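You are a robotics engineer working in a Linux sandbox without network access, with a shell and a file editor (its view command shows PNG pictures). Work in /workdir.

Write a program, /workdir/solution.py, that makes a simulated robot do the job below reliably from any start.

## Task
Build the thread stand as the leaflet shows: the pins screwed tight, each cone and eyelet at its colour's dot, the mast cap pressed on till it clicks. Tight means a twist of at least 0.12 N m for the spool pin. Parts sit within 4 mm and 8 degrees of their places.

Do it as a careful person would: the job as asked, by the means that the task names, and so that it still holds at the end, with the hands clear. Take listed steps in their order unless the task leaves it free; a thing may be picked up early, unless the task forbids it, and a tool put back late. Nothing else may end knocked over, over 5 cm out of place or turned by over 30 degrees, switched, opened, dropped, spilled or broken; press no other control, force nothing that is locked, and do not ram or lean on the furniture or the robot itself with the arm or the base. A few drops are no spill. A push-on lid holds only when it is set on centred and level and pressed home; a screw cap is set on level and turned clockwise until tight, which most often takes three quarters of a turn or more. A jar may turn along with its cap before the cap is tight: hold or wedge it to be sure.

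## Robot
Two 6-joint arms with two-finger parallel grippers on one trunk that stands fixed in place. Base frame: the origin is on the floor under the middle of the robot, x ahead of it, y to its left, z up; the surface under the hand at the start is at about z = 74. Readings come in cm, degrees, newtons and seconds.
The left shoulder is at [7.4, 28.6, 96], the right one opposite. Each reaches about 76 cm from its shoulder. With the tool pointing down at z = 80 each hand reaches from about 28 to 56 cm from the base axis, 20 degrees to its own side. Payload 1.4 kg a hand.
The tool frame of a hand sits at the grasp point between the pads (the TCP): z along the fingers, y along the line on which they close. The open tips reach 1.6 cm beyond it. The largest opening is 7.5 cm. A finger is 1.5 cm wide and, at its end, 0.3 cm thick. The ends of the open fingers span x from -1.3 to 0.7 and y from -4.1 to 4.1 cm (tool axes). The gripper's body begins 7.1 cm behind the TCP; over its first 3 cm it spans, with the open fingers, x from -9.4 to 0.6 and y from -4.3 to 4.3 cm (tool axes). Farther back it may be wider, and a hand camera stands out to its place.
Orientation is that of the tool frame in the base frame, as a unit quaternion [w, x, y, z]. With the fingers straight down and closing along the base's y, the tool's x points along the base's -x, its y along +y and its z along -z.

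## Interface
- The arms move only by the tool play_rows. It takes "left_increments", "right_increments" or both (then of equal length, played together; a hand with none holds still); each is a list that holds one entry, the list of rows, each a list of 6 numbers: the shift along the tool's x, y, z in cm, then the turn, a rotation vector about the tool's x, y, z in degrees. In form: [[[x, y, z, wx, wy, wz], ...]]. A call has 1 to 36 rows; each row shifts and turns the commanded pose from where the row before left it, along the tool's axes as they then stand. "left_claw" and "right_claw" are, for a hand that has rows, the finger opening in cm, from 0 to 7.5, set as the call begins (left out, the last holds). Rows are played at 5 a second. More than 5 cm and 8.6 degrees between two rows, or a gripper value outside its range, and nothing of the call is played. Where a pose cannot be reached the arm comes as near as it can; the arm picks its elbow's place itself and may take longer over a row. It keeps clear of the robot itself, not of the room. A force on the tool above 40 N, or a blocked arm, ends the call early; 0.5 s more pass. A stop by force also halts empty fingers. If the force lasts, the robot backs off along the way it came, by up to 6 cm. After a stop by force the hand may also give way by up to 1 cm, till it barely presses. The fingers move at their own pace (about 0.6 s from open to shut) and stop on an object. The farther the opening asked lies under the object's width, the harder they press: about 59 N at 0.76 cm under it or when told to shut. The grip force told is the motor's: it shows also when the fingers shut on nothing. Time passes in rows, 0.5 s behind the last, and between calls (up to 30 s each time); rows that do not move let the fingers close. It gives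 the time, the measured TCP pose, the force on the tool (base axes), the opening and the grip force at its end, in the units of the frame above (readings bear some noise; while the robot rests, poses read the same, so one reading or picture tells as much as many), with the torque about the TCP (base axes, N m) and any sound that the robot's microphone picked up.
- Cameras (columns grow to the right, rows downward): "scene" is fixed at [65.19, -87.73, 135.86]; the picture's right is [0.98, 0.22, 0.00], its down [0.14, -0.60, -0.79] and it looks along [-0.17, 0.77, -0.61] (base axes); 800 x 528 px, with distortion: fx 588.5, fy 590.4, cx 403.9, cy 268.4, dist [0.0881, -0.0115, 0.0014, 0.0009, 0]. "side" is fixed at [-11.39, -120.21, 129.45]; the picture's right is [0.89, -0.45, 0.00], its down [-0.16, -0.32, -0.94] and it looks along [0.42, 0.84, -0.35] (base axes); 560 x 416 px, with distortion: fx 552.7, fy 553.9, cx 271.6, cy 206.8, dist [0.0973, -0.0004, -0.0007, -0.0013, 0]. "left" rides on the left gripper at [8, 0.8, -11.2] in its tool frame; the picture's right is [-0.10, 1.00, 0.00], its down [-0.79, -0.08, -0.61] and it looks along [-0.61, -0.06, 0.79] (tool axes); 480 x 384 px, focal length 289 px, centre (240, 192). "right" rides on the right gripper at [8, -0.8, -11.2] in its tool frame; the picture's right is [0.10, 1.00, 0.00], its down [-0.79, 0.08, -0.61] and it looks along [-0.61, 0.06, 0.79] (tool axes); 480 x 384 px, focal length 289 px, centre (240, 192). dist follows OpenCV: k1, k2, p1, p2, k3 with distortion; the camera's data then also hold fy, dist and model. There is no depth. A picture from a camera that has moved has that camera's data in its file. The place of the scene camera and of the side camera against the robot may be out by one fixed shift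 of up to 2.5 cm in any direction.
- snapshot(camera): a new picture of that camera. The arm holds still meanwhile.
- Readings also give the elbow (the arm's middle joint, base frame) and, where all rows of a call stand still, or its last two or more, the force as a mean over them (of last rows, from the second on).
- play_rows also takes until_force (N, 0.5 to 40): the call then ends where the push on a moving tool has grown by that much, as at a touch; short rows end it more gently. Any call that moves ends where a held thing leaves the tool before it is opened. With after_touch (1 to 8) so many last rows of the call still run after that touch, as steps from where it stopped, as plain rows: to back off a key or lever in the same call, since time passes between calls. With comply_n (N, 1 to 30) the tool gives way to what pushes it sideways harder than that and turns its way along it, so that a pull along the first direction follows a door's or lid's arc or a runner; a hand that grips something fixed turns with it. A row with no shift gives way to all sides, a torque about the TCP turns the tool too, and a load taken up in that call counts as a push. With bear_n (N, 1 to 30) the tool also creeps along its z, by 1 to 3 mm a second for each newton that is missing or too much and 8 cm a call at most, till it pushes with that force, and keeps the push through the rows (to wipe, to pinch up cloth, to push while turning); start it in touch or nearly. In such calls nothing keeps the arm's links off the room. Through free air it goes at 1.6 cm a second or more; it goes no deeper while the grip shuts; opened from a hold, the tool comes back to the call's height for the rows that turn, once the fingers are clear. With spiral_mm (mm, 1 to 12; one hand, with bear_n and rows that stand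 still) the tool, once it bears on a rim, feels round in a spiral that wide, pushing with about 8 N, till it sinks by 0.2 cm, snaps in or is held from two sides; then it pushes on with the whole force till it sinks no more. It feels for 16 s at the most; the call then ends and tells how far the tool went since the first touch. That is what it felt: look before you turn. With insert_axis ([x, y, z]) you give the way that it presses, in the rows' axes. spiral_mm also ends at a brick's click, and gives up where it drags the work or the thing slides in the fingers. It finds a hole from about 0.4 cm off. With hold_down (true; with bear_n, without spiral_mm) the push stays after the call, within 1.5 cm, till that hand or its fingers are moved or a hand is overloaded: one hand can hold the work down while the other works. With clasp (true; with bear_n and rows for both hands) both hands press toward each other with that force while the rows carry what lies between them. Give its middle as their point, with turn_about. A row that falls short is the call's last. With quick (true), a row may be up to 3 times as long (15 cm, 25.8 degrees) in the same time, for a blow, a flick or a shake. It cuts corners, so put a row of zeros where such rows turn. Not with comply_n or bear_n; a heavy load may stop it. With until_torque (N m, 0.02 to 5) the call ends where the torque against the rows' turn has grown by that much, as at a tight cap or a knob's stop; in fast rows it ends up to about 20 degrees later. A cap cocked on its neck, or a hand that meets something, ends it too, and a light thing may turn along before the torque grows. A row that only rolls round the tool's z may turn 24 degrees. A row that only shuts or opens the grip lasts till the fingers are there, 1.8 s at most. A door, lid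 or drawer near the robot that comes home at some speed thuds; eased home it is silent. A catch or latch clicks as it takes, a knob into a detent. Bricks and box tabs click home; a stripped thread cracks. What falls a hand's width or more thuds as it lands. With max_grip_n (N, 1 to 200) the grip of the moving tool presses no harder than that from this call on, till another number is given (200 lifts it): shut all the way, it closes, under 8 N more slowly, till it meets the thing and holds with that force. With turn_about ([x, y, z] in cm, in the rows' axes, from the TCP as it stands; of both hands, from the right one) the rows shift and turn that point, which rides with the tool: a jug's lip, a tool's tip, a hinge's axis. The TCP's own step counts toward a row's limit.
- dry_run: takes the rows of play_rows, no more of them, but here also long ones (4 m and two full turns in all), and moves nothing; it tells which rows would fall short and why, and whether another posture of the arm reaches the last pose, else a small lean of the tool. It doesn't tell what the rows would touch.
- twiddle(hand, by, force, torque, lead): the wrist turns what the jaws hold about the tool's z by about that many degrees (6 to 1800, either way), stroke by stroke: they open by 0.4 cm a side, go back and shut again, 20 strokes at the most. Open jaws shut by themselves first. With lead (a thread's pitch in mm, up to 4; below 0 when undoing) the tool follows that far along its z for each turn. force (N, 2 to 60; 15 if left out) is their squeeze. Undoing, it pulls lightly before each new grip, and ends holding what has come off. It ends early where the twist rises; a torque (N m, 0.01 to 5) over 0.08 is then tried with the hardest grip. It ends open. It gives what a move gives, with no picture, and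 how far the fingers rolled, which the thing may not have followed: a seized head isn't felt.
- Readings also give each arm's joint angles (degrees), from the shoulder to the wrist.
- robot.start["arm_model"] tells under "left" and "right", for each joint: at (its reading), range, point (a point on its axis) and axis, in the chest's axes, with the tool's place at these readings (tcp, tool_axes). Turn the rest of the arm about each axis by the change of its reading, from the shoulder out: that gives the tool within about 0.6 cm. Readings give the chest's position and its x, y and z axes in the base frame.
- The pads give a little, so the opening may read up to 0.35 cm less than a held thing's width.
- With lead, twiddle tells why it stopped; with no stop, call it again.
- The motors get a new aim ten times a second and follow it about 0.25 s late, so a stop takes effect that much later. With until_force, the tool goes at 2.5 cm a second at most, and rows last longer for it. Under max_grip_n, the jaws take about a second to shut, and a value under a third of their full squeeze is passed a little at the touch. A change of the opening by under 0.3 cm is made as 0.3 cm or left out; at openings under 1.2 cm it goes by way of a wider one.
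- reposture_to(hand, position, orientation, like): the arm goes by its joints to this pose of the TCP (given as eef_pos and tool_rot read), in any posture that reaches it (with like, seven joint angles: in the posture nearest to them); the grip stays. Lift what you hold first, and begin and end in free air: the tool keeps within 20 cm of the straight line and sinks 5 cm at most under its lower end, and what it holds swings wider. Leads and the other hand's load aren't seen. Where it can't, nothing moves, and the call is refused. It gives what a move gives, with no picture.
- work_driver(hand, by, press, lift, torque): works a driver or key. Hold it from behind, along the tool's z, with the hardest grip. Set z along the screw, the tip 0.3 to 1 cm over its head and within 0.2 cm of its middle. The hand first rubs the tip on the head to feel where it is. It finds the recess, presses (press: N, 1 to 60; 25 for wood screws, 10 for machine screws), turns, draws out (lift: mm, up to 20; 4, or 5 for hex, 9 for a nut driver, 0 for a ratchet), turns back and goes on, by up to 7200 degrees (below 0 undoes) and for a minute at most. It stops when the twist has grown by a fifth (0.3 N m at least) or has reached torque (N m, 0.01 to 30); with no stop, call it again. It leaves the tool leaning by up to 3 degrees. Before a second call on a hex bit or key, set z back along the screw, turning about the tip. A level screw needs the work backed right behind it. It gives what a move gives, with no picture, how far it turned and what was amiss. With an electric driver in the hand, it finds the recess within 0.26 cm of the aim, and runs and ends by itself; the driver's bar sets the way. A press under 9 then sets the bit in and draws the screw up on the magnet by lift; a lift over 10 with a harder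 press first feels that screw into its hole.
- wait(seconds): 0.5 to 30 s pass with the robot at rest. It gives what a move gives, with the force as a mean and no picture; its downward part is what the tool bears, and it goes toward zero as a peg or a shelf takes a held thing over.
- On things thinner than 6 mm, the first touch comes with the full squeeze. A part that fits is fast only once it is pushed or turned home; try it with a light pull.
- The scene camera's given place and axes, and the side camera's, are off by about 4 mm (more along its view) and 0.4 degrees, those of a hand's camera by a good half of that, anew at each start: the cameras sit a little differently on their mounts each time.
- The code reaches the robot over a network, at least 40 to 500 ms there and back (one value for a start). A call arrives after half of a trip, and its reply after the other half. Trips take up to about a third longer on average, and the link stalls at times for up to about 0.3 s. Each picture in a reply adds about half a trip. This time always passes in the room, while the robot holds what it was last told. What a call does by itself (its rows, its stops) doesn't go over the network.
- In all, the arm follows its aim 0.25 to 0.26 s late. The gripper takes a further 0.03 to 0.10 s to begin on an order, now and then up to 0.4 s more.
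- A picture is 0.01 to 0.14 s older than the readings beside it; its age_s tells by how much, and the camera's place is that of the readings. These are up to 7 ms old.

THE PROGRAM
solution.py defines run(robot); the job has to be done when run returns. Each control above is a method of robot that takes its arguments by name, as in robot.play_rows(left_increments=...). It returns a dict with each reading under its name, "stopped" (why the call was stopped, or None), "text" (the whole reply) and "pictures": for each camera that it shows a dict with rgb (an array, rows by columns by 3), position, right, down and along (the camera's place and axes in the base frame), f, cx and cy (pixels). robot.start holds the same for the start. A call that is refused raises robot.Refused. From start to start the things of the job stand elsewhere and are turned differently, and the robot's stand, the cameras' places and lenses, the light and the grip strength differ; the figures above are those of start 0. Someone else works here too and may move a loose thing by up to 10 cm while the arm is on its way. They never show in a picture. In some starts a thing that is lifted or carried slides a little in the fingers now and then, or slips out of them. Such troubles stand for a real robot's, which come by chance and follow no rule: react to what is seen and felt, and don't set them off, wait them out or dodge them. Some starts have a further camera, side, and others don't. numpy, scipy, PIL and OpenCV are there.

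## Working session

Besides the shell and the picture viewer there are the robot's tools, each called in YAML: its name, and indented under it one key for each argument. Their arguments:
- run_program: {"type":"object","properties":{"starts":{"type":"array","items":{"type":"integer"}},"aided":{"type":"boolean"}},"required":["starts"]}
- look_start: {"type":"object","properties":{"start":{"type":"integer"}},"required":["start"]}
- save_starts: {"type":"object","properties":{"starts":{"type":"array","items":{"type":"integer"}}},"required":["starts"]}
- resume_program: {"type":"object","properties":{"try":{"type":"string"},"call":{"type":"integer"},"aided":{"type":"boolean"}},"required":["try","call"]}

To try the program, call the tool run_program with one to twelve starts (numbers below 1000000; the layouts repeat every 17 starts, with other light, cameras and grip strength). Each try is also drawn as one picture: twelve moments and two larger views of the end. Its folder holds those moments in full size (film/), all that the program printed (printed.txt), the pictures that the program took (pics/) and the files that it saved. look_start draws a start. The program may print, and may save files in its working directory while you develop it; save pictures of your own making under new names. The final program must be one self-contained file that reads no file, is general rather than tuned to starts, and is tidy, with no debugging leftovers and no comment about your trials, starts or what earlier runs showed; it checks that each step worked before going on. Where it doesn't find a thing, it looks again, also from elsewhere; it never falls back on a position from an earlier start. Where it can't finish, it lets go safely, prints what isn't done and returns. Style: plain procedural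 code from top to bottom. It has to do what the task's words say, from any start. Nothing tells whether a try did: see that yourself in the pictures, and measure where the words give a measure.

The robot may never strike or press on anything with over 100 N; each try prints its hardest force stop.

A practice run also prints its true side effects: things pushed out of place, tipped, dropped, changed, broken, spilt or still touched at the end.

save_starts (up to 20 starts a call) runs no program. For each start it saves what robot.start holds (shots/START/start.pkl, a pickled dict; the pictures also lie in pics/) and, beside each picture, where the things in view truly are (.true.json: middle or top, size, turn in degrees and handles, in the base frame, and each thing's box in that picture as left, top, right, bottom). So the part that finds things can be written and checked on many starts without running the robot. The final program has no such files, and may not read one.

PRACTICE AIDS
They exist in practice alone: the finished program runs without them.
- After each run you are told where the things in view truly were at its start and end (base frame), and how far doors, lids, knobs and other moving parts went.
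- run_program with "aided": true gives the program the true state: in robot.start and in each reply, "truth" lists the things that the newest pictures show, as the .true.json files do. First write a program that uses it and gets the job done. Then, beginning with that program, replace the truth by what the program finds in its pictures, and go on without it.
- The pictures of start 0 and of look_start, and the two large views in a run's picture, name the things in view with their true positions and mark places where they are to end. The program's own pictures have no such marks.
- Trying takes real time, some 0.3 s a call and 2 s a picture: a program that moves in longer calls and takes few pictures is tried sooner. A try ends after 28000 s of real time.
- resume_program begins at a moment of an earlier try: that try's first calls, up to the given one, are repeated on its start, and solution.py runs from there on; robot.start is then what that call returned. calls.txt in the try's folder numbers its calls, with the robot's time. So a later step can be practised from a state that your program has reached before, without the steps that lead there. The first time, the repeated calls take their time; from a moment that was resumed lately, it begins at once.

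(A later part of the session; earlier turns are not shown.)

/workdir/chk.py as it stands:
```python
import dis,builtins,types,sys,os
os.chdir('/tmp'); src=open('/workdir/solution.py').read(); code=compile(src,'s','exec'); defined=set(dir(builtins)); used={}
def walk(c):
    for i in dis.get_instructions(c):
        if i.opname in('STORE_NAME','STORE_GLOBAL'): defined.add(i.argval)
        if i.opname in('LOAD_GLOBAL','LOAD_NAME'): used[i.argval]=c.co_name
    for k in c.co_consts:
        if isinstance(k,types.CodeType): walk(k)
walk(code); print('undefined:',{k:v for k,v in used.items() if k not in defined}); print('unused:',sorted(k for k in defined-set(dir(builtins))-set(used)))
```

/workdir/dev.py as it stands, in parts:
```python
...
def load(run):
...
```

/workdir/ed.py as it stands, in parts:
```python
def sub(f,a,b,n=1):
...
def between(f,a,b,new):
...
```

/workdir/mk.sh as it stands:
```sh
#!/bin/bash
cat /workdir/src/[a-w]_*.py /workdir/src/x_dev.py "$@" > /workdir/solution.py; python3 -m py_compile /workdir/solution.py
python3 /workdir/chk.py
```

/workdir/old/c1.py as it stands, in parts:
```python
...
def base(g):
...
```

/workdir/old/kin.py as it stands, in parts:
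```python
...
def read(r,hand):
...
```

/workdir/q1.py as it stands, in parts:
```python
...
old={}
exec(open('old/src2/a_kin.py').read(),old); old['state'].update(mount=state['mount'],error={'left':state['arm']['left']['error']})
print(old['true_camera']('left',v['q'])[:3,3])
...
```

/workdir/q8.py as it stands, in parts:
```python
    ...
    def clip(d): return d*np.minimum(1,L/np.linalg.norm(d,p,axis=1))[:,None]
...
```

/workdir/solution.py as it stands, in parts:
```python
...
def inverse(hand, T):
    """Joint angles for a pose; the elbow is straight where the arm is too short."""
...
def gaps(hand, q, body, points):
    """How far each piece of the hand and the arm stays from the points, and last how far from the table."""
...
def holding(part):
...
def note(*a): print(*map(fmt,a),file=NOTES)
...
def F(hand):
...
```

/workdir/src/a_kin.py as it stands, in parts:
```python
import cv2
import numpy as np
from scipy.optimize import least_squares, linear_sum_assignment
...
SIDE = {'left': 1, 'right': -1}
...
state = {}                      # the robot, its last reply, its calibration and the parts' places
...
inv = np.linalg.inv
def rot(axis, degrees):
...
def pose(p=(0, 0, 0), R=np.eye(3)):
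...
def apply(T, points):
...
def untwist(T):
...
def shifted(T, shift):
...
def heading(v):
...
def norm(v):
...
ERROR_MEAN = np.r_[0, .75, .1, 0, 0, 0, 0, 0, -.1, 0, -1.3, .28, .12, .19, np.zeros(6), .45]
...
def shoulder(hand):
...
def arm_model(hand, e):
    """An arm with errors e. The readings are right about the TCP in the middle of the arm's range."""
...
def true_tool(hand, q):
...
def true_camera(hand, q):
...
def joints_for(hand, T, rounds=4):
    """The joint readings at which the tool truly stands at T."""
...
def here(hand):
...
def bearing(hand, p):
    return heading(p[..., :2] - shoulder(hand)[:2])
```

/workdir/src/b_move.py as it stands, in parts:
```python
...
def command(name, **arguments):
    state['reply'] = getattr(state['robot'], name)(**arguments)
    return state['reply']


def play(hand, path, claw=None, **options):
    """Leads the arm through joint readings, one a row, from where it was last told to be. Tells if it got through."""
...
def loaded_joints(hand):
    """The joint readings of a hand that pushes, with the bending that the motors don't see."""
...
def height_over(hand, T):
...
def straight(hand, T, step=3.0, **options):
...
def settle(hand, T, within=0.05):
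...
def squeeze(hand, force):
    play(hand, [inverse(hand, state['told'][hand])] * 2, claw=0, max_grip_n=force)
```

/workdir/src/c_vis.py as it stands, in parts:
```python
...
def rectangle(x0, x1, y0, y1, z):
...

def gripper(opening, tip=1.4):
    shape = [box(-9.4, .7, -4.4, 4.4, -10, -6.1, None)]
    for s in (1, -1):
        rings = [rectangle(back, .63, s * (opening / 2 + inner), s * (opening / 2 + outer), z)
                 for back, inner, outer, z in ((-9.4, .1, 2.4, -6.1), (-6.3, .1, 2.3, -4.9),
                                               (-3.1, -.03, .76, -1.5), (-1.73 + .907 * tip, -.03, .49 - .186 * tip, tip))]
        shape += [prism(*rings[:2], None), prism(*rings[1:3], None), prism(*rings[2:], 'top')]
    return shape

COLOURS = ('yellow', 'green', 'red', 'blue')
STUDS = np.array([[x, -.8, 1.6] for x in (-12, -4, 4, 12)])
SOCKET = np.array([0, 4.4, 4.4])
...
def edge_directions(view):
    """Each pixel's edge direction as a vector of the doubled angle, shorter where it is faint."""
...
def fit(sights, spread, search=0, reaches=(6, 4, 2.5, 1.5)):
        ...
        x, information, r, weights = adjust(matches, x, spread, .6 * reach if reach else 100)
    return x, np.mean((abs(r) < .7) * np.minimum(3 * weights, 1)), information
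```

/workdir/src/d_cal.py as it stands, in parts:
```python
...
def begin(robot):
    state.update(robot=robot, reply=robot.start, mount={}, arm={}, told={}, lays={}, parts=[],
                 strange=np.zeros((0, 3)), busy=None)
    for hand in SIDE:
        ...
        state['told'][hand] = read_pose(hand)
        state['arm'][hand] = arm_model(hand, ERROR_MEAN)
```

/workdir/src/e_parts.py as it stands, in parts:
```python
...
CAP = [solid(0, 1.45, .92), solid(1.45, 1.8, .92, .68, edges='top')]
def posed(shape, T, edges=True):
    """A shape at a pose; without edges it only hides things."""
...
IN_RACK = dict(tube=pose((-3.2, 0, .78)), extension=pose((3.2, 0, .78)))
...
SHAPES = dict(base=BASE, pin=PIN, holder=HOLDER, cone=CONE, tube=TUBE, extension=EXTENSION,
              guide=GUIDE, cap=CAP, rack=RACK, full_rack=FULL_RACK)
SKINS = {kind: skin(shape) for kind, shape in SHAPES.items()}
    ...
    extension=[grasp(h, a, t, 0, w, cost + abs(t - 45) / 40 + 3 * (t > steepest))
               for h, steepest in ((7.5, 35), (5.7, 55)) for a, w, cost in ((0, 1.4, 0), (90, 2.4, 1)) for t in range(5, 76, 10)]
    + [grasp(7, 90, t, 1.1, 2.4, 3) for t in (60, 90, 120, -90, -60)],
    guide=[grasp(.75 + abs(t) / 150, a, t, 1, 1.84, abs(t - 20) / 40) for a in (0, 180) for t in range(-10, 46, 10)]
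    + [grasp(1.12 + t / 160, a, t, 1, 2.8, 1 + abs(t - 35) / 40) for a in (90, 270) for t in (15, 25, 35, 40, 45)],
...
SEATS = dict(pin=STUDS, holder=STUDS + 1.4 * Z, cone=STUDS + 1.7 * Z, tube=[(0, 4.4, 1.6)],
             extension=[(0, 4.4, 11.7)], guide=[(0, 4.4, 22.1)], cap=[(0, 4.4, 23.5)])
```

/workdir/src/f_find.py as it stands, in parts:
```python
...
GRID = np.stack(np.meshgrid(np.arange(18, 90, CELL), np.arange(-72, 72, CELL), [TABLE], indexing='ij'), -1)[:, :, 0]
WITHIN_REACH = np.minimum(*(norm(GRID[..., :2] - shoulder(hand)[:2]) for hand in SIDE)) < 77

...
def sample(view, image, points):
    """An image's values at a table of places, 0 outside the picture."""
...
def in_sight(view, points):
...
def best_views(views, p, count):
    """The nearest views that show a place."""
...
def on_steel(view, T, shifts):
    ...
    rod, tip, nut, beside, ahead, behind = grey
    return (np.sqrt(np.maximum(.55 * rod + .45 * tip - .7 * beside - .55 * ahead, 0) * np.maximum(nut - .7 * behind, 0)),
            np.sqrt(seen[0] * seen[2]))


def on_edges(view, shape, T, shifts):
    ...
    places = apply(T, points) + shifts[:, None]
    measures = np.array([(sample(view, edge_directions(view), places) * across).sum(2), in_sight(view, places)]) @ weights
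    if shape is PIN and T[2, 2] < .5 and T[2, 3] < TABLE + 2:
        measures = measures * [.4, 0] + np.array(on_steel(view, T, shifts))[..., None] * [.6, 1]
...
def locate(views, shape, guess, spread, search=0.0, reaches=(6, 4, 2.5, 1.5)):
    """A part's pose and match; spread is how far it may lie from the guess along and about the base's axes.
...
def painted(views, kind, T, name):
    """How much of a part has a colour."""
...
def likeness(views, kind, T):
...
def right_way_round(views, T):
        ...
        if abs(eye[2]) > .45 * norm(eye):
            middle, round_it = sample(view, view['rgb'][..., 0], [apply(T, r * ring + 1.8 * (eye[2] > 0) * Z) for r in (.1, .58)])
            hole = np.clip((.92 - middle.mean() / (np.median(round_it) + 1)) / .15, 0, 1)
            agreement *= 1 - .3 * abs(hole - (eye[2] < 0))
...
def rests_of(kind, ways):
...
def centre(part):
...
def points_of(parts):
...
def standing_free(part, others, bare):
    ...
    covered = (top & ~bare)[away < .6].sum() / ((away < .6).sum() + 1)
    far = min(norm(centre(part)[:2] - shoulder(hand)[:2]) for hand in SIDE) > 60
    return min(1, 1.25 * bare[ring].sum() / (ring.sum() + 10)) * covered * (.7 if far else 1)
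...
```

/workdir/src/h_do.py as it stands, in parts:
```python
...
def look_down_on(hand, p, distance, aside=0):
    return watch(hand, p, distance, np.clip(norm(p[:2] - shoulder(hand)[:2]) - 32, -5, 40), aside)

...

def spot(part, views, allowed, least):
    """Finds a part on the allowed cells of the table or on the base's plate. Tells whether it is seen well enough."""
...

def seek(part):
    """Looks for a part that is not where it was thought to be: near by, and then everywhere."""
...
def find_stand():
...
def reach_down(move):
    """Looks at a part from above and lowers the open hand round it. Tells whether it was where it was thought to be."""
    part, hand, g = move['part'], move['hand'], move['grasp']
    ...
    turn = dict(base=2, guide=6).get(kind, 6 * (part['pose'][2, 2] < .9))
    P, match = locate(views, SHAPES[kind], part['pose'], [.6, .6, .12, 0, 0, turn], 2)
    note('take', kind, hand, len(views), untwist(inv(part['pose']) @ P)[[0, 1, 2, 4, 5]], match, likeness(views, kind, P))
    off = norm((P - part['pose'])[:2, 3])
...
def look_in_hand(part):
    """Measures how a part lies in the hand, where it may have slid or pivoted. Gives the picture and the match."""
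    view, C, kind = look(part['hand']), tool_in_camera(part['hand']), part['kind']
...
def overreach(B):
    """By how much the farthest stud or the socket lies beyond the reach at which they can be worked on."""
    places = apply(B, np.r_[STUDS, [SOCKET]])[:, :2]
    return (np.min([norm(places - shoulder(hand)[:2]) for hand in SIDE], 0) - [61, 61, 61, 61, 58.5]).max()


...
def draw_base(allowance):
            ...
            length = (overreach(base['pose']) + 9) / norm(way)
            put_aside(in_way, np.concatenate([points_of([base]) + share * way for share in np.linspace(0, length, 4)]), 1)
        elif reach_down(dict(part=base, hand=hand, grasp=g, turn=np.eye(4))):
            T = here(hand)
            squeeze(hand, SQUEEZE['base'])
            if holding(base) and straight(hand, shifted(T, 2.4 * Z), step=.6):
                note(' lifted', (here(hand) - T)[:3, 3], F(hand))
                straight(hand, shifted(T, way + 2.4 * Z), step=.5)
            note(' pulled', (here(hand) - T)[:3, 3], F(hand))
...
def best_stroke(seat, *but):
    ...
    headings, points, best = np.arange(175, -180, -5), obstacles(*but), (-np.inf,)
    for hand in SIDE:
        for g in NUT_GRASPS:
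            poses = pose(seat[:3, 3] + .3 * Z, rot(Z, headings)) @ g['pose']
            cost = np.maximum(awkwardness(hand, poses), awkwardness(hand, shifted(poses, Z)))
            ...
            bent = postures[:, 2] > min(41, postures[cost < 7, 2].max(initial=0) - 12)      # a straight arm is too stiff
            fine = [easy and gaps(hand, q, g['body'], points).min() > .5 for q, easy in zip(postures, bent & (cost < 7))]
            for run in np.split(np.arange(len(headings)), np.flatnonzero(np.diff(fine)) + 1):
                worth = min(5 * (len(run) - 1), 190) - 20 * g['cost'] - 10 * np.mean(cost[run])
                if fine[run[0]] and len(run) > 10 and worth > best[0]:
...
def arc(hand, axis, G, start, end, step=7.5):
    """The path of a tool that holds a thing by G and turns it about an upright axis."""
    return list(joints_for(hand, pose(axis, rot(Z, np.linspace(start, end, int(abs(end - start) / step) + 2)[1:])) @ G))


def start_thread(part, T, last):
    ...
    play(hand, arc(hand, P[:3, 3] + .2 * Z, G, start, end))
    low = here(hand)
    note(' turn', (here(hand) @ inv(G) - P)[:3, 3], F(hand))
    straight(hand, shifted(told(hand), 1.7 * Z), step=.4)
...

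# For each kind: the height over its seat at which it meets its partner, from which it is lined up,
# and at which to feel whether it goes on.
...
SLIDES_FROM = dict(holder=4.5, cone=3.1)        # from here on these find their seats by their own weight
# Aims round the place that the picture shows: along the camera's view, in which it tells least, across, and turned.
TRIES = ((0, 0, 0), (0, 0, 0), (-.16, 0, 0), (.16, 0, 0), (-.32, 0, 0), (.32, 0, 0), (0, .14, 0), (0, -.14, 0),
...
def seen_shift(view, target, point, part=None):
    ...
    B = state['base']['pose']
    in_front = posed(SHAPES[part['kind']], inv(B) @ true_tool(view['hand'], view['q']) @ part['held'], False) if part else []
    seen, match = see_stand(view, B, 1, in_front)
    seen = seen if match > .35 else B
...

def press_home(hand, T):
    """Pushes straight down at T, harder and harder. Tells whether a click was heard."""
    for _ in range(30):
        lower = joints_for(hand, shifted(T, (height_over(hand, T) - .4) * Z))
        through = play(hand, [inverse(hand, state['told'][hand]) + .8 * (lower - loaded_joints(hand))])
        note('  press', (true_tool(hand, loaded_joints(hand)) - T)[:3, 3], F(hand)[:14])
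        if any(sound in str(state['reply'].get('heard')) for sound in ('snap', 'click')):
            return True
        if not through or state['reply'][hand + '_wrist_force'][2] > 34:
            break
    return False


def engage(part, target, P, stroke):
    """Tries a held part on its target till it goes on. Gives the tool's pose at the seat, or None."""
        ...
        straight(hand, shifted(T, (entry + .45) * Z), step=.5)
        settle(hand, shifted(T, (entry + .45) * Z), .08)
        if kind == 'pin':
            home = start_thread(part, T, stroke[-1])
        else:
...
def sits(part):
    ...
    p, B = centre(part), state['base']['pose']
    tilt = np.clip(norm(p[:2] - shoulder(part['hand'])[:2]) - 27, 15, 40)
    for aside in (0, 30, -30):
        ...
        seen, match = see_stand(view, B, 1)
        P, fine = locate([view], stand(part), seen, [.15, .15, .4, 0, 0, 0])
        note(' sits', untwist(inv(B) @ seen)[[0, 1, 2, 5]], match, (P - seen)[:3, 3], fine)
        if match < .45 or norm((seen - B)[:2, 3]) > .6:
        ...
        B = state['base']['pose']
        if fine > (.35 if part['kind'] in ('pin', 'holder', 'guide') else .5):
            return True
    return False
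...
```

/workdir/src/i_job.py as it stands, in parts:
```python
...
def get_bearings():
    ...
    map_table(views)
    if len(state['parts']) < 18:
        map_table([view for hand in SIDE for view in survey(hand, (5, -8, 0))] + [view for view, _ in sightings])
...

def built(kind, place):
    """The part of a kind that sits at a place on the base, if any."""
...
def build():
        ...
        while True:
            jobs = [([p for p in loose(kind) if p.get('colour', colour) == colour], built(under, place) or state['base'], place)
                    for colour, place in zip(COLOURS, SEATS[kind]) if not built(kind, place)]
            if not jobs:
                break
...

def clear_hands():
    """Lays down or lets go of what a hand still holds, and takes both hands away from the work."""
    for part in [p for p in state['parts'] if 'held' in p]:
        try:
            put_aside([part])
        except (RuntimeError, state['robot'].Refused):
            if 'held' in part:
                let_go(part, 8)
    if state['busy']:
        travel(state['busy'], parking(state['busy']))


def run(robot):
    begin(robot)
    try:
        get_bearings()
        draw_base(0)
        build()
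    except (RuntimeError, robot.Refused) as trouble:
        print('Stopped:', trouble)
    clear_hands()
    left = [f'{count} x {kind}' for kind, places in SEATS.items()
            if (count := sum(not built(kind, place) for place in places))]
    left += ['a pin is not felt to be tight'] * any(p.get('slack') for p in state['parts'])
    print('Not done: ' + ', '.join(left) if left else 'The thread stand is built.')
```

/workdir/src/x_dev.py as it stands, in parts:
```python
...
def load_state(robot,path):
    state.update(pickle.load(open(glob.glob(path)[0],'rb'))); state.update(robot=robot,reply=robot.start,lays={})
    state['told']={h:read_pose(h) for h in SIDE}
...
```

```bash
cd /workdir && sed -n 66,90p runs/046_start77/notes.txt | cut -c1-170; cat q30.py | head -30; cat im.py; python3 - <<'E'
import pickle,numpy as np
s=pickle.load(open('runs/046_start77/s160.6.pkl','rb'))
for p in s['parts']:
    if p['kind']=='pin': print(p['pose'][:3,3].round(1),p['pose'][:3,2].round(2),round(p['score'],2))
E
```

```text
 sits [-0.1  -0.14  0.02 -0.14] 0.88 [ 0.01 -0.02  0.04] 0.67
DONE pin t=1058.9 real=1353 None
stroke right 10.00 125 10 -105
move 39.63 False [ 55. -38.  75.] [38.  7. 75.] 87
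   [50 reach_down t=1065]
take pin right 1 [  1.64  -0.12  -0.99 -10.42   1.28] 0.36 0.42
spot pin [([51.0, -27.5, 75.6], -0.3, 0.08), ([53.0, -27.4, 75.6], -0.3, 0.07), ([50.8, -27.5, 76.4], -0.1, 0.06)]
spot pin [([42.0, -4.0, 74.8], -0.1, 0.29), ([41.9, -3.1, 74.8], -0.1, 0.14), ([43.7, -0.6, 75.6], 0.1, 0.12)]
move 19.16 False [42. -4. 75.] [ 44. -32.  74.] 52
   [69 reach_down t=1161]
take pin right 1 [ 0.03  0.01  0.18  2.33 -0.29] 0.68 0.78
 down [-0.03 -0.   -0.12] F=[-2 -2  3] M=[-0.13, -0.1, -0.02] w=2.39 g=0
   [70 look_in_hand t=1175]
 held [ 0.87 -0.05  1.23  0.98 27.04  0.2 ] 0.66
 set [ 0.03  0.11 -0.03] F=[-2  1  1] M=[-0.02, -0.02, -0.04] w=0.49 g=33
move 4.74 True [ 44. -32.  78.] [ 52. -23.  76.] 10
   [71 reach_down t=1188]
take pin right 1 [ 1.54  1.21  0.   -0.   -0.  ] 0.02 0.02
spot pin [([42.9, -27.4, 77.9], 1.0, 0.46), ([44.9, -25.8, 74.8], -0.1, 0.18), ([44.9, -27.9, 74.8], -0.1, 0.17)]
move 3.73 True [ 43. -27.  78.] [ 52. -23.  76.] 10
   [74 reach_down t=1203]
take pin right 1 [-0.18  0.02 -0.   -0.    0.  ] 0.77 0.45
 down [-0.02 -0.    0.01] F=[ 0 -1  2] M=[0.03, 0.02, 0.01] w=3.99 g=0
   [75 look_in_hand t=1214]
 held [-0.12  0.02 -0.03 -0.44  0.    0.04] 0.98
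from q24 import *
import time
def groups(run):
    L=load(run); G=[];cur=[]
    for i,e in enumerate(L):
        if e['tag']=='watch' and e['parts']: cur.append(i)
        else:
            if len(cur)>1: G.append(cur)
            cur=[]
    if len(cur)>1: G.append(cur)
    return L,G
def set_state(run,e):
    f=sorted(glob.glob(f'runs/{run}*/s*.pkl'),key=lambda f:float(f.split('/s')[-1][:-4]))
    st=pickle.load(open(f[0] if f else glob.glob(f"runs/*_start{run.split('start')[1]}/s*.pkl")[0],'rb'))
    state.update(st); setup(e); state['parts']=[dict(p) for p in e['parts']]; state['base']=state['parts'][0]; state['lays']={}
def lost(e):
    """parts whose believed place is off, with truth"""
    out=[]
    for kind in NAME:
        P=[p for p in state['parts'] if p['kind']==kind]; T=[t for t in e['truth'] if t['name']==NAME[kind]]
        if not P or not T or kind=='base': continue
        D=np.array([[norm((centre(p)-t['centre'])*[1,1,.5]) for t in T] for p in P])
        for i,j in zip(*linear_sum_assignment(np.minimum(D,8))):
            if D[i,j]>.9 and 'seat' not in P[i]: out.append((P[i],T[j]))
    return out
def test(run,idx,L):
    e=L[idx[0]]; set_state(run,e); V=[view_of(L[i],True) for i in idx]
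    for part,t in lost(e):
        N=[]; dev.note=lambda *a:N.append(a); part.pop('missed',0); t0=time.time()
        spot(part,V,norm((GRID-centre(part))[...,:2])<14)
from dev import *
# im.py cols scale RUN:idx,idx ...
ims=[]
for a in sys.argv[3:]:
    run,idx=a.split(':'); L=load(run)
    for i in idx.split(','):
        e=L[int(i)]; im=draw(view_of(e),[],s=float(sys.argv[2])); im=im[:int(im.shape[0]*300/384)].copy()
        cv2.putText(im,f"{run[-2:]}/{i} {e['cam'][0]} {e['tag']} t={e['r']['time']:.0f}",(4,14),0,.5,(0,0,255),1); ims.append(im)
c=int(sys.argv[1]); ims+=[ims[0]*0]*(-len(ims)%c)
cv2.imwrite('v/a.png',np.vstack([np.hstack(ims[i:i+c]) for i in range(0,len(ims),c)]))
[44.6  9.  75.2] [ 0.02  0.99 -0.12] 0.61
[56.7 19.9 75.2] [-0.96 -0.23 -0.12] 0.55
[36.1 12.  75.2] [-0.66 -0.74 -0.12] 0.45
[ 58.3 -40.   75.2] [-0.86  0.49 -0.12] 0.19
```

```bash
cd /workdir && cat src/t23.py; for r in 033 034 038 046; do grep -H "DROPPED" runs/${r}_start*/notes.txt | sed -E 's/runs.//; s/.notes.txt//; s/ +/ /g; s/ M=\[[^]]*\]//' | cut -c1-110; done | head -50
```

```text
_travel=travel; RNG=np.random.default_rng(start_no()); DROP=dict(pin=.12,holder=.3,cone=.35,tube=.4,extension=.4,guide=.3,cap=.5)
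def travel(hand,T,part=None,claw=None):
    if part and not part.get('injected') and RNG.random()<DROP[part['kind']] and state['busy']==hand:
        part['injected']=True; state['told'][hand]=read_pose(hand)
        path=route(hand,joints_for(hand,T),hand_body(width(hand),part),obstacles(part),True)
        play(hand,path[:max(1,int(len(path)*RNG.uniform(.1,.75)))]); note('INJECT',part['kind'])
        grip(hand,width(hand)+2.5); squeeze(hand,SQUEEZE[part['kind']]); return
    _travel(hand,T,part,claw)
033_start37:DROPPED pin [34.73 15.51 75.4 ] F=[ 2 -2 9] w=0.0 g=9
034_start36:DROPPED holder [40.82 28.59 90.88] F=[-3 4 -2] w=0.0 g=0
034_start39:DROPPED pin [39.77 0.09 78.13] F=[0 1 0] w=0.48 g=48
034_start39:DROPPED pin [35.52 20.77 75.04] F=[-2 1 5] w=0.0 g=27
034_start39:DROPPED pin [33.14 24.23 75.21] F=[1 2 9] w=0.0 g=4
034_start39:DROPPED pin [45.93 27.08 79.49] F=[-1 1 0] w=0.0 g=45
034_start39:DROPPED pin [54.96 11.5 75.32] F=[0 2 8] w=0.0 g=1
034_start41:DROPPED pin [48.44 26.8 78.39] F=[-2 -1 0] w=0.49 g=52
034_start41:DROPPED pin [24.12 12.16 88.15] F=[0 0 0] w=0.0 g=0
034_start41:DROPPED cone [ 41.56 -44.56 78.49] F=[-3 3 1] w=3.1 g=1
034_start42:DROPPED pin [44.22 6.09 90.91] F=[ 0 -1 -1] w=0.0 g=0
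038_start51:DROPPED pin [50.34 7.35 80.05] F=[ 0 0 -1] w=0.0 g=46
038_start51:DROPPED guide [43.87 9.5 73.96] F=[-1 -1 2] w=0.01 g=0
038_start54:DROPPED pin [39.77 24.78 79.48] F=[-2 -2 -1] w=0.0 g=0
038_start54:DROPPED pin [40.33 23.12 87.69] F=[ 4 -3 0] w=0.0 g=0
038_start54:DROPPED pin [ 44.21 -18.57 78.39] F=[-6 -2 0] w=0.49 g=35
038_start56:DROPPED pin [43.25 10.22 79.53] F=[ 0 -1 -2] w=0.0 g=0
038_start58:DROPPED pin [32.15 34.11 79.23] F=[ 1 0 -1] w=0.0 g=0
038_start58:DROPPED pin [48.29 27.04 78.35] F=[-1 0 0] w=0.49 g=32
046_start79:DROPPED pin [39.49 0.14 77.85] F=[-2 1 -1] w=0.0 g=40
046_start83:DROPPED cone [ 58.25 -45.18 78.62] F=[-1 1 -2] w=2.66 g=16
```

```bash
cd /workdir && for r in 033 034 038 046; do grep -H "leaves\|left the\|slid\|slipped\|thud" runs/${r}_start*/notes.txt | sed -E 's/runs.//; s/.notes.txt//; s/ +/ /g' | cut -c1-170; done | head -40; cat ed.py
```

```text
033_start35: !! 822.50 {'stopped': 'stopped in row 5 (left hand): the held thing left the tool; the commanded pose is now the measured one', 'stopped in row 5 (left hand)
033_start35: !! 1171.60 {'stopped': 'stopped in row 5 (right hand): the held thing left the tool; the commanded pose is now the measured one', 'stopped in row 5 (right ha
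034_start36: !! 1573.30 {'stopped': 'stopped in row 10 (left hand): the held thing left the tool; the commanded pose is now the measured one', 'heard': 'thud', 'stopped i
034_start39: !! 452.80 {'stopped': 'stopped in row 4 (right hand): the held thing left the tool; the commanded pose is now the measured one', 'stopped in row 4 (right han
034_start39: !! 1059.60 {'heard': 'thud'}
034_start39: !! 1084.50 {'stopped': 'stopped in row 4 (left hand): the held thing left the tool; the commanded pose is now the measured one', 'stopped in row 4 (left hand
034_start40: !! 545.00 {'stopped': 'stopped in row 4 (left hand): the held thing left the tool; the commanded pose is now the measured one', 'stopped in row 4 (left hand)
034_start41: !! 534.00 {'stopped': 'stopped in row 3 (left hand): the held thing left the tool; the commanded pose is now the measured one', 'stopped in row 3 (left hand)
034_start41: !! 809.00 {'stopped': 'stopped in row 4 (left hand): the held thing left the tool; the commanded pose is now the measured one', 'stopped in row 4 (left hand)
034_start41: !! 1673.10 {'stopped': 'stopped in row 4 (right hand): the held thing left the tool; the commanded pose is now the measured one', 'stopped in row 4 (right ha
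034_start41: !! 1907.60 {'heard': 'thud'}
034_start42: !! 969.00 {'stopped': 'stopped in row 6 (left hand): the held thing left the tool; the commanded pose is now the measured one', 'stopped in row 6 (left hand)
038_start51: !! 668.50 {'stopped': 'stopped in row 7 (left hand): the held thing left the tool; the commanded pose is now the measured one', 'stopped in row 7 (left hand)
038_start53: !! 1792.20 {'heard': 'thud'}
038_start54: !! 670.20 {'stopped': 'stopped in row 3 (right hand): the held thing left the tool; the commanded pose is now the measured one', 'stopped in row 3 (right han
038_start54: !! 703.90 {'stopped': 'stopped in row 4 (left hand): the held thing left the tool; the commanded pose is now the measured one', 'stopped in row 4 (left hand)
038_start54: !! 1060.00 {'stopped': 'stopped in row 3 (right hand): the held thing left the tool; the commanded pose is now the measured one', 'stopped in row 3 (right ha
038_start55: !! 1939.00 {'heard': 'thud, thud, thud, thud'}
038_start56: !! 818.50 {'stopped': 'stopped in row 3 (left hand): the held thing left the tool; the commanded pose is now the measured one', 'stopped in row 3 (left hand)
038_start58: !! 436.80 {'stopped': 'stopped in row 3 (left hand): the held thing left the tool; the commanded pose is now the measured one', 'stopped in row 3 (left hand)
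038_start58: !! 485.70 {'stopped': 'stopped in row 3 (left hand): the held thing left the tool; the commanded pose is now the measured one', 'stopped in row 3 (left hand)
038_start58: !! 705.80 {'stopped': 'stopped in row 2 (left hand): the held thing left the tool; the commanded pose is now the measured one', 'stopped in row 2 (left hand)
046_start79: !! 493.40 {'stopped': 'stopped in row 23 (left hand): the held thing left the tool; the commanded pose is now the measured one', 'heard': 'thud', 'stopped in
046_start83: !! 1228.40 {'stopped': 'stopped in row 3 (right hand): the held thing left the tool; the commanded pose is now the measured one', 'stopped in row 3 (right ha
def sub(f,a,b,n=1):
    s=open('/workdir/src/'+f).read(); assert s.count(a)==n,(f,a,s.count(a)); open('/workdir/src/'+f,'w').write(s.replace(a,b))
def between(f,a,b,new):
    s=open('/workdir/src/'+f).read(); i=s.index(a); j=s.index(b,i+1) if b else len(s); open('/workdir/src/'+f,'w').write(s[:i]+new+s[j:])
```

```bash
cd /workdir && cp -r src old/src9 && python3 - <<'E'
from ed import *
sub('a_kin.py','import cv2\nimport numpy','''"""Builds the thread stand as the leaflet shows.

The hand cameras first calibrate both arms on the stand's base and map the loose parts. Then each
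part is fetched, measured in the hand, lined up by sight, fitted by feel and checked in a picture.
"""
import cv2
import numpy''')
sub('a_kin.py','''    return heading(p[..., :2] - shoulder(hand)[:2])
''','''    return heading(p[..., :2] - shoulder(hand)[:2])


def radius(hand, p):
    return norm(p[..., :2] - shoulder(hand)[:2])

''')
sub('b_move.py','''claw=0, max_grip_n=force)
''','''claw=0, max_grip_n=force)

''')
sub('c_vis.py','''        rings = [rectangle(back, .63, s * (opening / 2 + inner), s * (opening / 2 + outer), z)
                 for back, inner, outer, z in ((-9.4, .1, 2.4, -6.1), (-6.3, .1, 2.3, -4.9),
                                               (-3.1, -.03, .76, -1.5), (-1.73 + .907 * tip, -.03, .49 - .186 * tip, tip))]
''','''        rings = [rectangle(back, .63, s * (opening / 2 + inner), s * (opening / 2 + outer), z)
                 for back, inner, outer, z in ((-9.4, .1, 2.4, -6.1), (-6.3, .1, 2.3, -4.9), (-3.1, -.03, .76, -1.5),
                                               (-.46, -.03, .23, 1.4))]
''')
sub('c_vis.py','def gripper(opening, tip=1.4):','def gripper(opening):')
sub('c_vis.py','''    return x, np.mean((abs(r) < .7) * np.minimum(3 * weights, 1)), information
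''','''    return x, np.mean((abs(r) < .7) * np.minimum(3 * weights, 1)), information
''')
sub('d_cal.py','''        state['arm'][hand] = arm_model(hand, ERROR_MEAN)

''' if open('src/d_cal.py').read().endswith(')\n\n') else '''        state['arm'][hand] = arm_model(hand, ERROR_MEAN)
''','''        state['arm'][hand] = arm_model(hand, ERROR_MEAN)
''')
sub('e_parts.py','''               for h, steepest in ((7.5, 35), (5.7, 55)) for a, w, cost in ((0, 1.4, 0), (90, 2.4, 1)) for t in range(5, 76, 10)]
''','''               for h, steepest in ((7.5, 35), (5.7, 55))
               for a, w, cost in ((0, 1.4, 0), (90, 2.4, 1)) for t in range(5, 76, 10)]
''')
sub('e_parts.py','''             extension=[(0, 4.4, 11.7)], guide=[(0, 4.4, 22.1)], cap=[(0, 4.4, 23.5)])
''','''             extension=[(0, 4.4, 11.7)], guide=[(0, 4.4, 22.1)], cap=[(0, 4.4, 23.5)])
# For each kind: the height over its seat at which it meets its partner, from which it is lined up,
# and at which to feel whether it goes on.
ENTRIES = dict(pin=(.9, 3, ()), holder=(6.6, 7.8, (5.6, 4.5, 3.4, 2.3, 1.1, -.2)),
               cone=(6.3, 7.5, (5.2, 3.1, 1.5, -.2)), tube=(2.8, 4, (1.9, -.2)),
               extension=(2.4, 3.6, (1.5, -.3)), guide=(2.2, 3.3, (1.4, .6, -.3)), cap=(.8, 2, (-.1,)))
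SLIDES_FROM = dict(holder=4.5, cone=3.1)        # from here on these find their seats by their own weight
''')
between('h_do.py','# For each kind: the height over its seat','# Aims round the place','')
sub('f_find.py','WITHIN_REACH = np.minimum(*(norm(GRID[..., :2] - shoulder(hand)[:2]) for hand in SIDE)) < 77',
 'WITHIN_REACH = np.minimum(*(radius(hand, GRID) for hand in SIDE)) < 77')
sub('f_find.py','min(norm(centre(part)[:2] - shoulder(hand)[:2]) for hand in SIDE) > 60','min(radius(hand, centre(part)) for hand in SIDE) > 60')
sub('f_find.py','''    return (np.sqrt(np.maximum(.55 * rod + .45 * tip - .7 * beside - .55 * ahead, 0) * np.maximum(nut - .7 * behind, 0)),
            np.sqrt(seen[0] * seen[2]))
''','''    shaft = np.maximum(.55 * rod + .45 * tip - .7 * beside - .55 * ahead, 0)
    return np.sqrt(shaft * np.maximum(nut - .7 * behind, 0)), np.sqrt(seen[0] * seen[2])
''')
sub('f_find.py','''    measures = np.array([(sample(view, edge_directions(view), places) * across).sum(2), in_sight(view, places)]) @ weights
''','''    hits = (sample(view, edge_directions(view), places) * across).sum(2)
    measures = np.array([hits, in_sight(view, places)]) @ weights
''')
sub('f_find.py','''            middle, round_it = sample(view, view['rgb'][..., 0], [apply(T, r * ring + 1.8 * (eye[2] > 0) * Z) for r in (.1, .58)])
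''','''            circles = [apply(T, r * ring + 1.8 * (eye[2] > 0) * Z) for r in (.1, .58)]
            middle, round_it = sample(view, view['rgb'][..., 0], circles)
''')
sub('h_do.py','np.clip(norm(p[:2] - shoulder(hand)[:2]) - 32, -5, 40)','np.clip(radius(hand, p) - 32, -5, 40)')
sub('h_do.py',"np.clip(norm(p[:2] - shoulder(part['hand'])[:2]) - 27, 15, 40)","np.clip(radius(part['hand'], p) - 27, 15, 40)")
sub('h_do.py','''    places = apply(B, np.r_[STUDS, [SOCKET]])[:, :2]
    return (np.min([norm(places - shoulder(hand)[:2]) for hand in SIDE], 0) - [61, 61, 61, 61, 58.5]).max()
''','''    places = apply(B, np.r_[STUDS, [SOCKET]])
    return (np.min([radius(hand, places) for hand in SIDE], 0) - [61, 61, 61, 61, 58.5]).max()
''')
between('h_do.py','def spot(part','def seek(part','''def strays(kind, views, allowed, others):
    """Parts of a kind that the views may show on the allowed cells: on the table, on the base's plate or its edge."""
    wiped, to_plate = [without(view, others) for view in views], off_plate(GRID)
    if kind == 'guide':
        return find_guide(wiped, allowed & (to_plate >= .3))
    bare, rests = bare_table(views, state['bare']), rests_of(kind, 3)
    taken = cv2.dilate((~bare).astype(np.uint8), np.ones((3, 3))) > 0
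    found = candidates(wiped, kind, rests, allowed & taken & (to_plate >= .3), 14)
    for p in found if kind == 'pin' else []:
        p['score'] *= standing_free(p, others + [state['base']], bare)
    lying = [rest for rest in rests if abs(rest[2, 2]) < .5 and SKINS[kind][:, 2].max() > 7]
    leaning = [pose(R=rot(np.cross(rest[:3, 2], Z), tip)) @ rest for rest in lying for tip in (-11, 11)]
    raised_up = (candidates(wiped, kind, rests, allowed & (to_plate < 2.5), 6, 1.6)
                 + candidates(wiped, kind, leaning, allowed & (to_plate > 0) & (to_plate < 5), 6, .85))
    return found + [dict(p, score=.85 * p['score'] * supported(p)) for p in raised_up]


def cap_pose(views, middle):
    """How a cap lies whose middle is known."""
    views = best_views(views, middle, 3)
    ways = [locate(views, CAP, shifted(rest, middle - .9 * Z), [.3, .3, .05, 0, 0, 8 * (abs(rest[2, 2]) < .5)], .5)
            for rest in rests_of('cap', 3)]
    return max(ways, key=lambda way: way[1] * right_way_round(views, way[0]))[0]


def spot(part, views, allowed, least):
    """Finds a part on the allowed cells, in the rack or caught on a pin. Tells whether it is seen well enough."""
    kind, others = part['kind'], [p for p in state['parts'] if p is not part and p is not state['base']]
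    top = (state['table'] | state['bare']) & WITHIN_REACH
    found = strays(kind, views, (allowed | (kind == 'guide')) & top & (distance_map(points_of(others)) > .5), others)
    for p in found:
        p['score'] *= (np.mean(apart(p, others) < .7) < .3) * top[distance_map(points_of([p])) < .6].mean() ** 3
    for rack in find_rack(views, allowed & top)[:1] if kind in IN_RACK else []:
        P = rack['pose'] @ IN_RACK[kind]
        found.append(dict(kind=kind, pose=P, rack=rack['pose'],
                          score=1.3 * likeness(best_views(views, P[:3, 3], 6), kind, P)))
    if kind in SLIDES_FROM:
        found += [hanging(views, kind, at) for at in SEATS[kind] if built('pin', at) and not built(kind, at)]
    for p in found:
        if 'colour' in part:
            p['score'] *= min(1, 2 * painted(views, kind, p['pose'], part['colour']))
        p['score'] *= .6 ** sum(norm(centre(p) - place) < 1 for place in part.get('missed', []))
        p['score'] *= .75 if part['pose'].any() and norm((centre(p) - centre(part))[:2]) > 16 else 1
    best = max(found, key=lambda p: p['score'], default=dict(score=0))
    note('spot', kind, [(centre(p).round(1).tolist(), round(float(p['pose'][2, 2]), 1), round(float(p['score']), 2)) for p in sorted(found, key=lambda p: -p['score'])[:3]])
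    if best['score'] < least:
        return False
    part.update(pose=cap_pose(views, centre(best)) if kind == 'cap' else best['pose'],
                spotted=True, racked='rack' in best, hanging='hanging' in best)
    if part['racked'] and not loose('rack'):
        state['parts'].append(dict(kind='rack', racked=True))
    for p in state['parts']:
        if part['racked'] and p.get('racked'):
            p['pose'] = best['rack'] @ IN_RACK.get(p['kind'], np.eye(4))
    return True


''')
sub('h_do.py','''    """Looks at a part from above and lowers the open hand round it. Tells whether it was where it was thought to be."""''',
 '''    """Looks at a part from above and lowers the open hand round it. Tells whether it was where expected."""''')
sub('h_do.py','''where it may have slid or pivoted. Gives the picture and the match."""''','''where it may have slid or pivoted. Gives the picture."""''')
sub('h_do.py','''    P, match = locate(views, SHAPES[kind], part['pose'], [.6, .6, .12, 0, 0, turn], 2)
    note('take', kind, hand, len(views), untwist(inv(part['pose']) @ P)[[0, 1, 2, 4, 5]], match, likeness(views, kind, P))''',
'''    P = locate(views, SHAPES[kind], part['pose'], [.6, .6, .12, 0, 0, turn], 2)[0]
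    note('take', kind, hand, len(views), untwist(inv(part['pose']) @ P)[[0, 1, 2, 4, 5]], likeness(views, kind, P))''')
sub('h_do.py','''            put_aside(in_way, np.concatenate([points_of([base]) + share * way for share in np.linspace(0, length, 4)]), 1)
''','''            swept = np.concatenate([points_of([base]) + share * way for share in np.linspace(0, length, 4)])
            put_aside(in_way, swept, 1)
''')
sub('h_do.py','''            fine = [easy and gaps(hand, q, g['body'], points).min() > .5 for q, easy in zip(postures, bent & (cost < 7))]
''','''            fine = [easy and gaps(hand, q, g['body'], points).min() > .5
                    for q, easy in zip(postures, bent & (cost < 7))]
''')
sub('h_do.py','''    return list(joints_for(hand, pose(axis, rot(Z, np.linspace(start, end, int(abs(end - start) / step) + 2)[1:])) @ G))
''','''    headings = np.linspace(start, end, int(abs(end - start) / step) + 2)[1:]
    return list(joints_for(hand, pose(axis, rot(Z, headings)) @ G))
''')
sub('h_do.py','''    in_front = posed(SHAPES[part['kind']], inv(B) @ true_tool(view['hand'], view['q']) @ part['held'], False) if part else []
''','''    T = inv(B) @ true_tool(view['hand'], view['q'])
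    in_front = posed(SHAPES[part['kind']], T @ part['held'], False) if part else []
''')
sub('h_do.py','''            if holding(base) and straight(hand, shifted(T, 2.4 * Z), step=.6):
                note(' lifted', (here(hand) - T)[:3, 3], F(hand))
''','''            if holding(base) and straight(hand, shifted(T, 2.4 * Z), step=.6):
                note(' lifted', (here(hand) - T)[:3, 3], F(hand))
''')
sub('h_do.py','''    low = here(hand)
''','''    low = here(hand)
''')
sub('i_job.py','''    for hand in SIDE:
        note(hand, state['arm'][hand]['error'][:11], np.std([untwist(inv(pose(base[:3, 3])) @ true_camera(hand, v['q']) @ m[0] @ inv(state['base']['pose']) @ pose(base[:3, 3])) for v, m in sightings if v['hand'] == hand and m[1] > .7], 0))
''','')
between('i_job.py',"    if len(state['parts']) < 18:","def built(kind",'''    if len(state['parts']) < 2 + sum(map(len, SEATS.values())):
        map_table([view for hand in SIDE for view in survey(hand, (5, -8, 0))] + [view for view, _ in sightings])


def seek_missing():
    """Looks for each part that the leaflet names and the map lacks."""
    for kind, places in SEATS.items():
        for colour in COLOURS[:len(places)]:
            known = [p for p in state['parts'] if p['kind'] == kind and p.get('colour', colour) == colour]
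            if len(known) < (1 if kind == 'cone' else len(places)):
                part = dict(kind=kind, pose=np.zeros((4, 4)), **dict(colour=colour) if kind == 'cone' else {})
                seek(part)
                state['parts'].append(part)


''')
sub('i_job.py','''            jobs = [([p for p in loose(kind) if p.get('colour', colour) == colour], built(under, place) or state['base'], place)
''','''            jobs = [([p for p in loose(kind) if p.get('colour', colour) == colour],
                     built(under, place) or state['base'], place)
''')
between('i_job.py','def run(robot)',"    left = [f'{count}",'''def run(robot):
    begin(robot)
    for _ in range(3):
        try:
            find_stand() if 'table' in state else get_bearings()
            seek_missing()
            if not any(built('pin', place) for place in STUDS):
                draw_base(0)
            build()
            break
        except (RuntimeError, ValueError, LookupError, robot.Refused) as trouble:
            print('Held up:', trouble)
        finally:
            clear_hands()
''')
E
grep -n "tip=" src/*.py *.py | head -3; tail -c 300 src/d_cal.py | cat -A | tail -4; ./mk.sh src/t22.py; cat src/t22.py | cut -c1-200
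```

```text
solution.py:283:def gripper(opening, tip=1.4):
    for hand in SIDE:$
        state['mount'][hand] = inv(read_pose(hand)) @ camera_pose(robot.start['pictures'][hand])$
        state['told'][hand] = read_pose(hand)$
        state['arm'][hand] = arm_model(hand, ERROR_MEAN)$
undefined: {}
unused: []
_run=run; _begin=begin; _bearings=get_bearings
def begin(robot): state['resumed']=robot.start['time']>0 and resume(robot); state['resumed'] or _begin(robot)
def get_bearings():
    if not state['resumed']: _bearings(); grip('left',0); note('MAPPED',len(state['parts']),state['reply']['time']); save_state(f"s{state['reply']['time']:.1f}")
def run(robot): guarded(lambda:_run(robot))
```

```bash
cd /workdir && for d in runs/03[3-9]_start* runs/04[0-6]_start*; do awk -v d=$d '/^  press/{n++; last=$0} /snap|click/{print d, n, substr(last,1,70), substr($0,1,60)}' $d/notes.txt 2>/dev/null; done | sed -E 's/runs.//; s/ +/ /g' | head -50
```

```text
033_start35 4 press [0.36 0.16 0.41] F=[-6 -2 7] M !! 2083.00 {'heard': 'snap'}
033_start37 12 press [0.42 0.11 0.42] F=[-4 -1 15] M !! 2112.40 {'heard': 'snap', 'hardest press of base, trunk
036_start43 8 press [0.3 0.21 0.26] F=[-4 -2 9] M !! 2047.40 {'heard': 'snap'}
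036_start44 9 press [0.42 0.11 0.4 ] F=[-5 -1 10] M !! 2162.30 {'heard': 'snap'}
036_start48 8 press [0.25 0.17 0.24] F=[-3 -1 15] M !! 2001.00 {'heard': 'snap'}
038_start51 7 press [0.53 0.16 0.26] F=[-3 -2 17] M !! 2174.60 {'heard': 'snap'}
038_start52 6 press [0.35 0.1 0.36] F=[ 2 0 17] M !! 1799.30 {'heard': 'snap'}
038_start54 15 press [0.33 0.04 0.44] F=[-3 -1 18] M !! 2100.80 {'heard': 'snap'}
038_start56 16 press [0.21 0.08 0.39] F=[ 1 0 18] M !! 1857.80 {'heard': 'snap'}
046_start76 6 press [0.48 0.06 0.36] F=[-4 -1 16] M !! 1678.50 {'heard': 'snap'}
046_start77 13 press [0.45 0.1 0.45] F=[ 1 0 18] M !! 2093.90 {'heard': 'snap'}
046_start78 14 press [0.31 0.1 0.37] F=[ 1 0 18] M !! 1639.90 {'heard': 'snap'}
046_start79 12 press [0.33 0.07 0.36] F=[ 1 1 16] M !! 1845.70 {'heard': 'snap'}
046_start80 6 press [0.37 0.1 0.32] F=[-3 -2 16] M !! 1901.50 {'heard': 'snap'}
046_start81 9 press [0.28 0.19 0.35] F=[-4 -2 10] M !! 1685.80 {'heard': 'snap'}
046_start82 7 press [0.38 0.18 0.26] F=[-2 -1 15] M !! 1810.00 {'heard': 'snap'}
046_start83 10 press [ 0.36 -0.13 0.42] F=[-3 3 11] M !! 1536.70 {'heard': 'snap'}
```

```bash
cd /workdir && python3 - <<'E'
from ed import *
sub('b_move.py','''(**arguments)
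    return state['reply']
''','''(**arguments)
    state['clicked'] |= any(sound in str(state['reply'].get('heard')) for sound in ('snap', 'click'))
    return state['reply']
''')
sub('d_cal.py',"strange=np.zeros((0, 3)), busy=None)","strange=np.zeros((0, 3)), busy=None, clicked=False)")
between('h_do.py','def press_home','def engage','''def press_home(hand, T):
    """Pushes straight down at T, harder and harder. Tells whether a click was heard."""
    for _ in range(30):
        if state['clicked'] or state['reply'][hand + '_wrist_force'][2] > 34:
            break
        lower = joints_for(hand, shifted(T, (height_over(hand, T) - .4) * Z))
        if not play(hand, [inverse(hand, state['told'][hand]) + .8 * (lower - loaded_joints(hand))]):
            break
        note('  press', (true_tool(hand, loaded_joints(hand)) - T)[:3, 3], F(hand)[:14])
    return state['clicked']


''')
sub('h_do.py','''        settle(hand, shifted(T, (entry + .45) * Z), .08)
''','''        settle(hand, shifted(T, (entry + .45) * Z), .08)
        state['clicked'] = False
''')
between('i_job.py','def clear_hands',"    if state['busy']:",'''def clear_hands():
    """Lays down or lets go of what a hand still holds, and takes the hand away from the work."""
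    for part in [p for p in state['parts'] if 'held' in p]:
        if 'seat' not in part and not part.get('slack'):
            try:
                put_aside([part])
            except RuntimeError as trouble:
                print('Held up:', trouble)
        if 'held' in part:
            let_go(part, 8)
''')
sub('x_dev.py',"state.update(robot=robot,reply=robot.start,lays={})","state.update(robot=robot,reply=robot.start,lays={},clicked=False)")
sub('t22.py',"def run(robot): guarded","""_clear=clear_hands
def clear_hands():
    import traceback,sys
    if sys.exc_info()[0]: note('Trace',traceback.format_exc())
    _clear()
def print(*a): __import__('builtins').print(*a); note('Runt PRINT',*a)
def run(robot): guarded""")
sub('t22.py',"_bearings=get_bearings","_bearings=get_bearings; _stand=find_stand")
E
cat > fin.py <<'E'
# builds the tidy solution.py from src (drops note/report statements)
import ast,glob,re,subprocess
src=''.join(open(f).read() for f in sorted(glob.glob('/workdir/src/[a-i]_*.py')))
drop=set()
for n in ast.walk(ast.parse(src)):
    if isinstance(n,ast.Expr) and isinstance(n.value,ast.Call) and getattr(n.value.func,'id','') in('note','report'): drop|=set(range(n.lineno,n.end_lineno+1))
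out=''.join(l for i,l in enumerate(src.splitlines(True),1) if i not in drop)
out=re.sub(r'\n+(# -{20,})',r'\n\n\n\1',out).rstrip()+'\n'
open('/workdir/solution.py','w').write(out); tree=ast.parse(out)
for f in ast.walk(tree):
    if isinstance(f,ast.FunctionDef):
        st={n.id for n in ast.walk(f) if isinstance(n,ast.Name) and isinstance(n.ctx,ast.Store)}|{a.arg for a in f.args.args}
        ld={n.id for n in ast.walk(f) if isinstance(n,ast.Name) and isinstance(n.ctx,ast.Load)}
        if st-ld-{'_'}: print('unused local',f.name,st-ld-{'_'})
print('lines',out.count('\n'),'long',[i for i,l in enumerate(out.split('\n'),1) if len(l)>120])
subprocess.run(['python3','/workdir/chk.py'])
E
python3 fin.py; ./mk.sh src/t22.py; cat src/t22.py | cut -c1-150
```

```text
undefined: {}
unused: ['run']
unused local sits {'P'}
lines 2004 long [1659]
undefined: {}
unused: ['_stand']
_run=run; _begin=begin; _bearings=get_bearings; _stand=find_stand
def begin(robot): state['resumed']=robot.start['time']>0 and resume(robot); state['resumed'] or _begin(robot)
def get_bearings():
    if not state['resumed']: _bearings(); grip('left',0); note('MAPPED',len(state['parts']),state['reply']['time']); save_state(f"s{state['reply']['ti
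_clear=clear_hands
def clear_hands():
    import traceback,sys
    if sys.exc_info()[0]: note('Trace',traceback.format_exc())
    _clear()
def print(*a): __import__('builtins').print(*a); note('Runt PRINT',*a)
def run(robot): guarded(lambda:_run(robot))
```

```bash
cd /workdir && python3 - <<'E'
from ed import *
between('t22.py','_clear=clear_hands','def run(robot): guarded',"""def print(*a):
    import traceback,sys
    __import__('builtins').print(*a); note('Runt PRINT',*a,traceback.format_exc() if sys.exc_info()[0] else '')
""")
sub('t22.py','; _stand=find_stand','')
sub('h_do.py','''        P, fine = locate([view], stand(part), seen, [.15, .15, .4, 0, 0, 0])
        note(' sits', untwist(inv(B) @ seen)[[0, 1, 2, 5]], match, (P - seen)[:3, 3], fine)''','''        fine = locate([view], stand(part), seen, [.15, .15, .4, 0, 0, 0])[1]
        note(' sits', untwist(inv(B) @ seen)[[0, 1, 2, 5]], match, fine)''')
E
python3 fin.py; sed -n 1659p solution.py; grep -h "^ sits" runs/046*/notes.txt runs/038*/notes.txt | sed -E 's/.*\] ([0-9.]+) \[ *([-0-9.]+) +([-0-9.]+) +([-0-9.]+) *\] ([0-9.]+)/\4 \5/' | awk '$2>.35{print ($1<0?-$1:$1)}' | sort -n | awk '{a[NR]=$1}END{print NR,a[int(NR*.5)],a[int(NR*.9)],a[int(NR*.99)],a[NR]}'
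```

```text
undefined: {}
unused: ['run']
lines 2004 long [1659]
            bent = postures[:, 2] > min(41, postures[cost < 7, 2].max(initial=0) - 12)      # a straight arm is too stiff
239 0.03 0.06 0.1 0.18
```

```bash
cd /workdir && python3 - <<'E'
from ed import *
sub('h_do.py','''        fine = locate([view], stand(part), seen, [.15, .15, .4, 0, 0, 0])[1]
        note(' sits', untwist(inv(B) @ seen)[[0, 1, 2, 5]], match, fine)''','''        P, fine = locate([view], stand(part), seen, [.15, .15, .4, 0, 0, 0])
        note(' sits', untwist(inv(B) @ seen)[[0, 1, 2, 5]], match, (P - seen)[:3, 3], fine)''')
sub('h_do.py','''        if fine > (.35 if part['kind'] in ('pin', 'holder', 'guide') else .5):
''','''        if fine > (.35 if part['kind'] in ('pin', 'holder', 'guide') else .5) and (P - seen)[2, 3] < .4:
''')
sub('h_do.py','''max(initial=0) - 12)      # a straight arm is too stiff''','''max(initial=0) - 12)    # a straight arm is too stiff''')
E
python3 fin.py; ./mk.sh src/t22.py
```

```text
undefined: {}
unused: ['run']
lines 2004 long []
undefined: {}
unused: []
```

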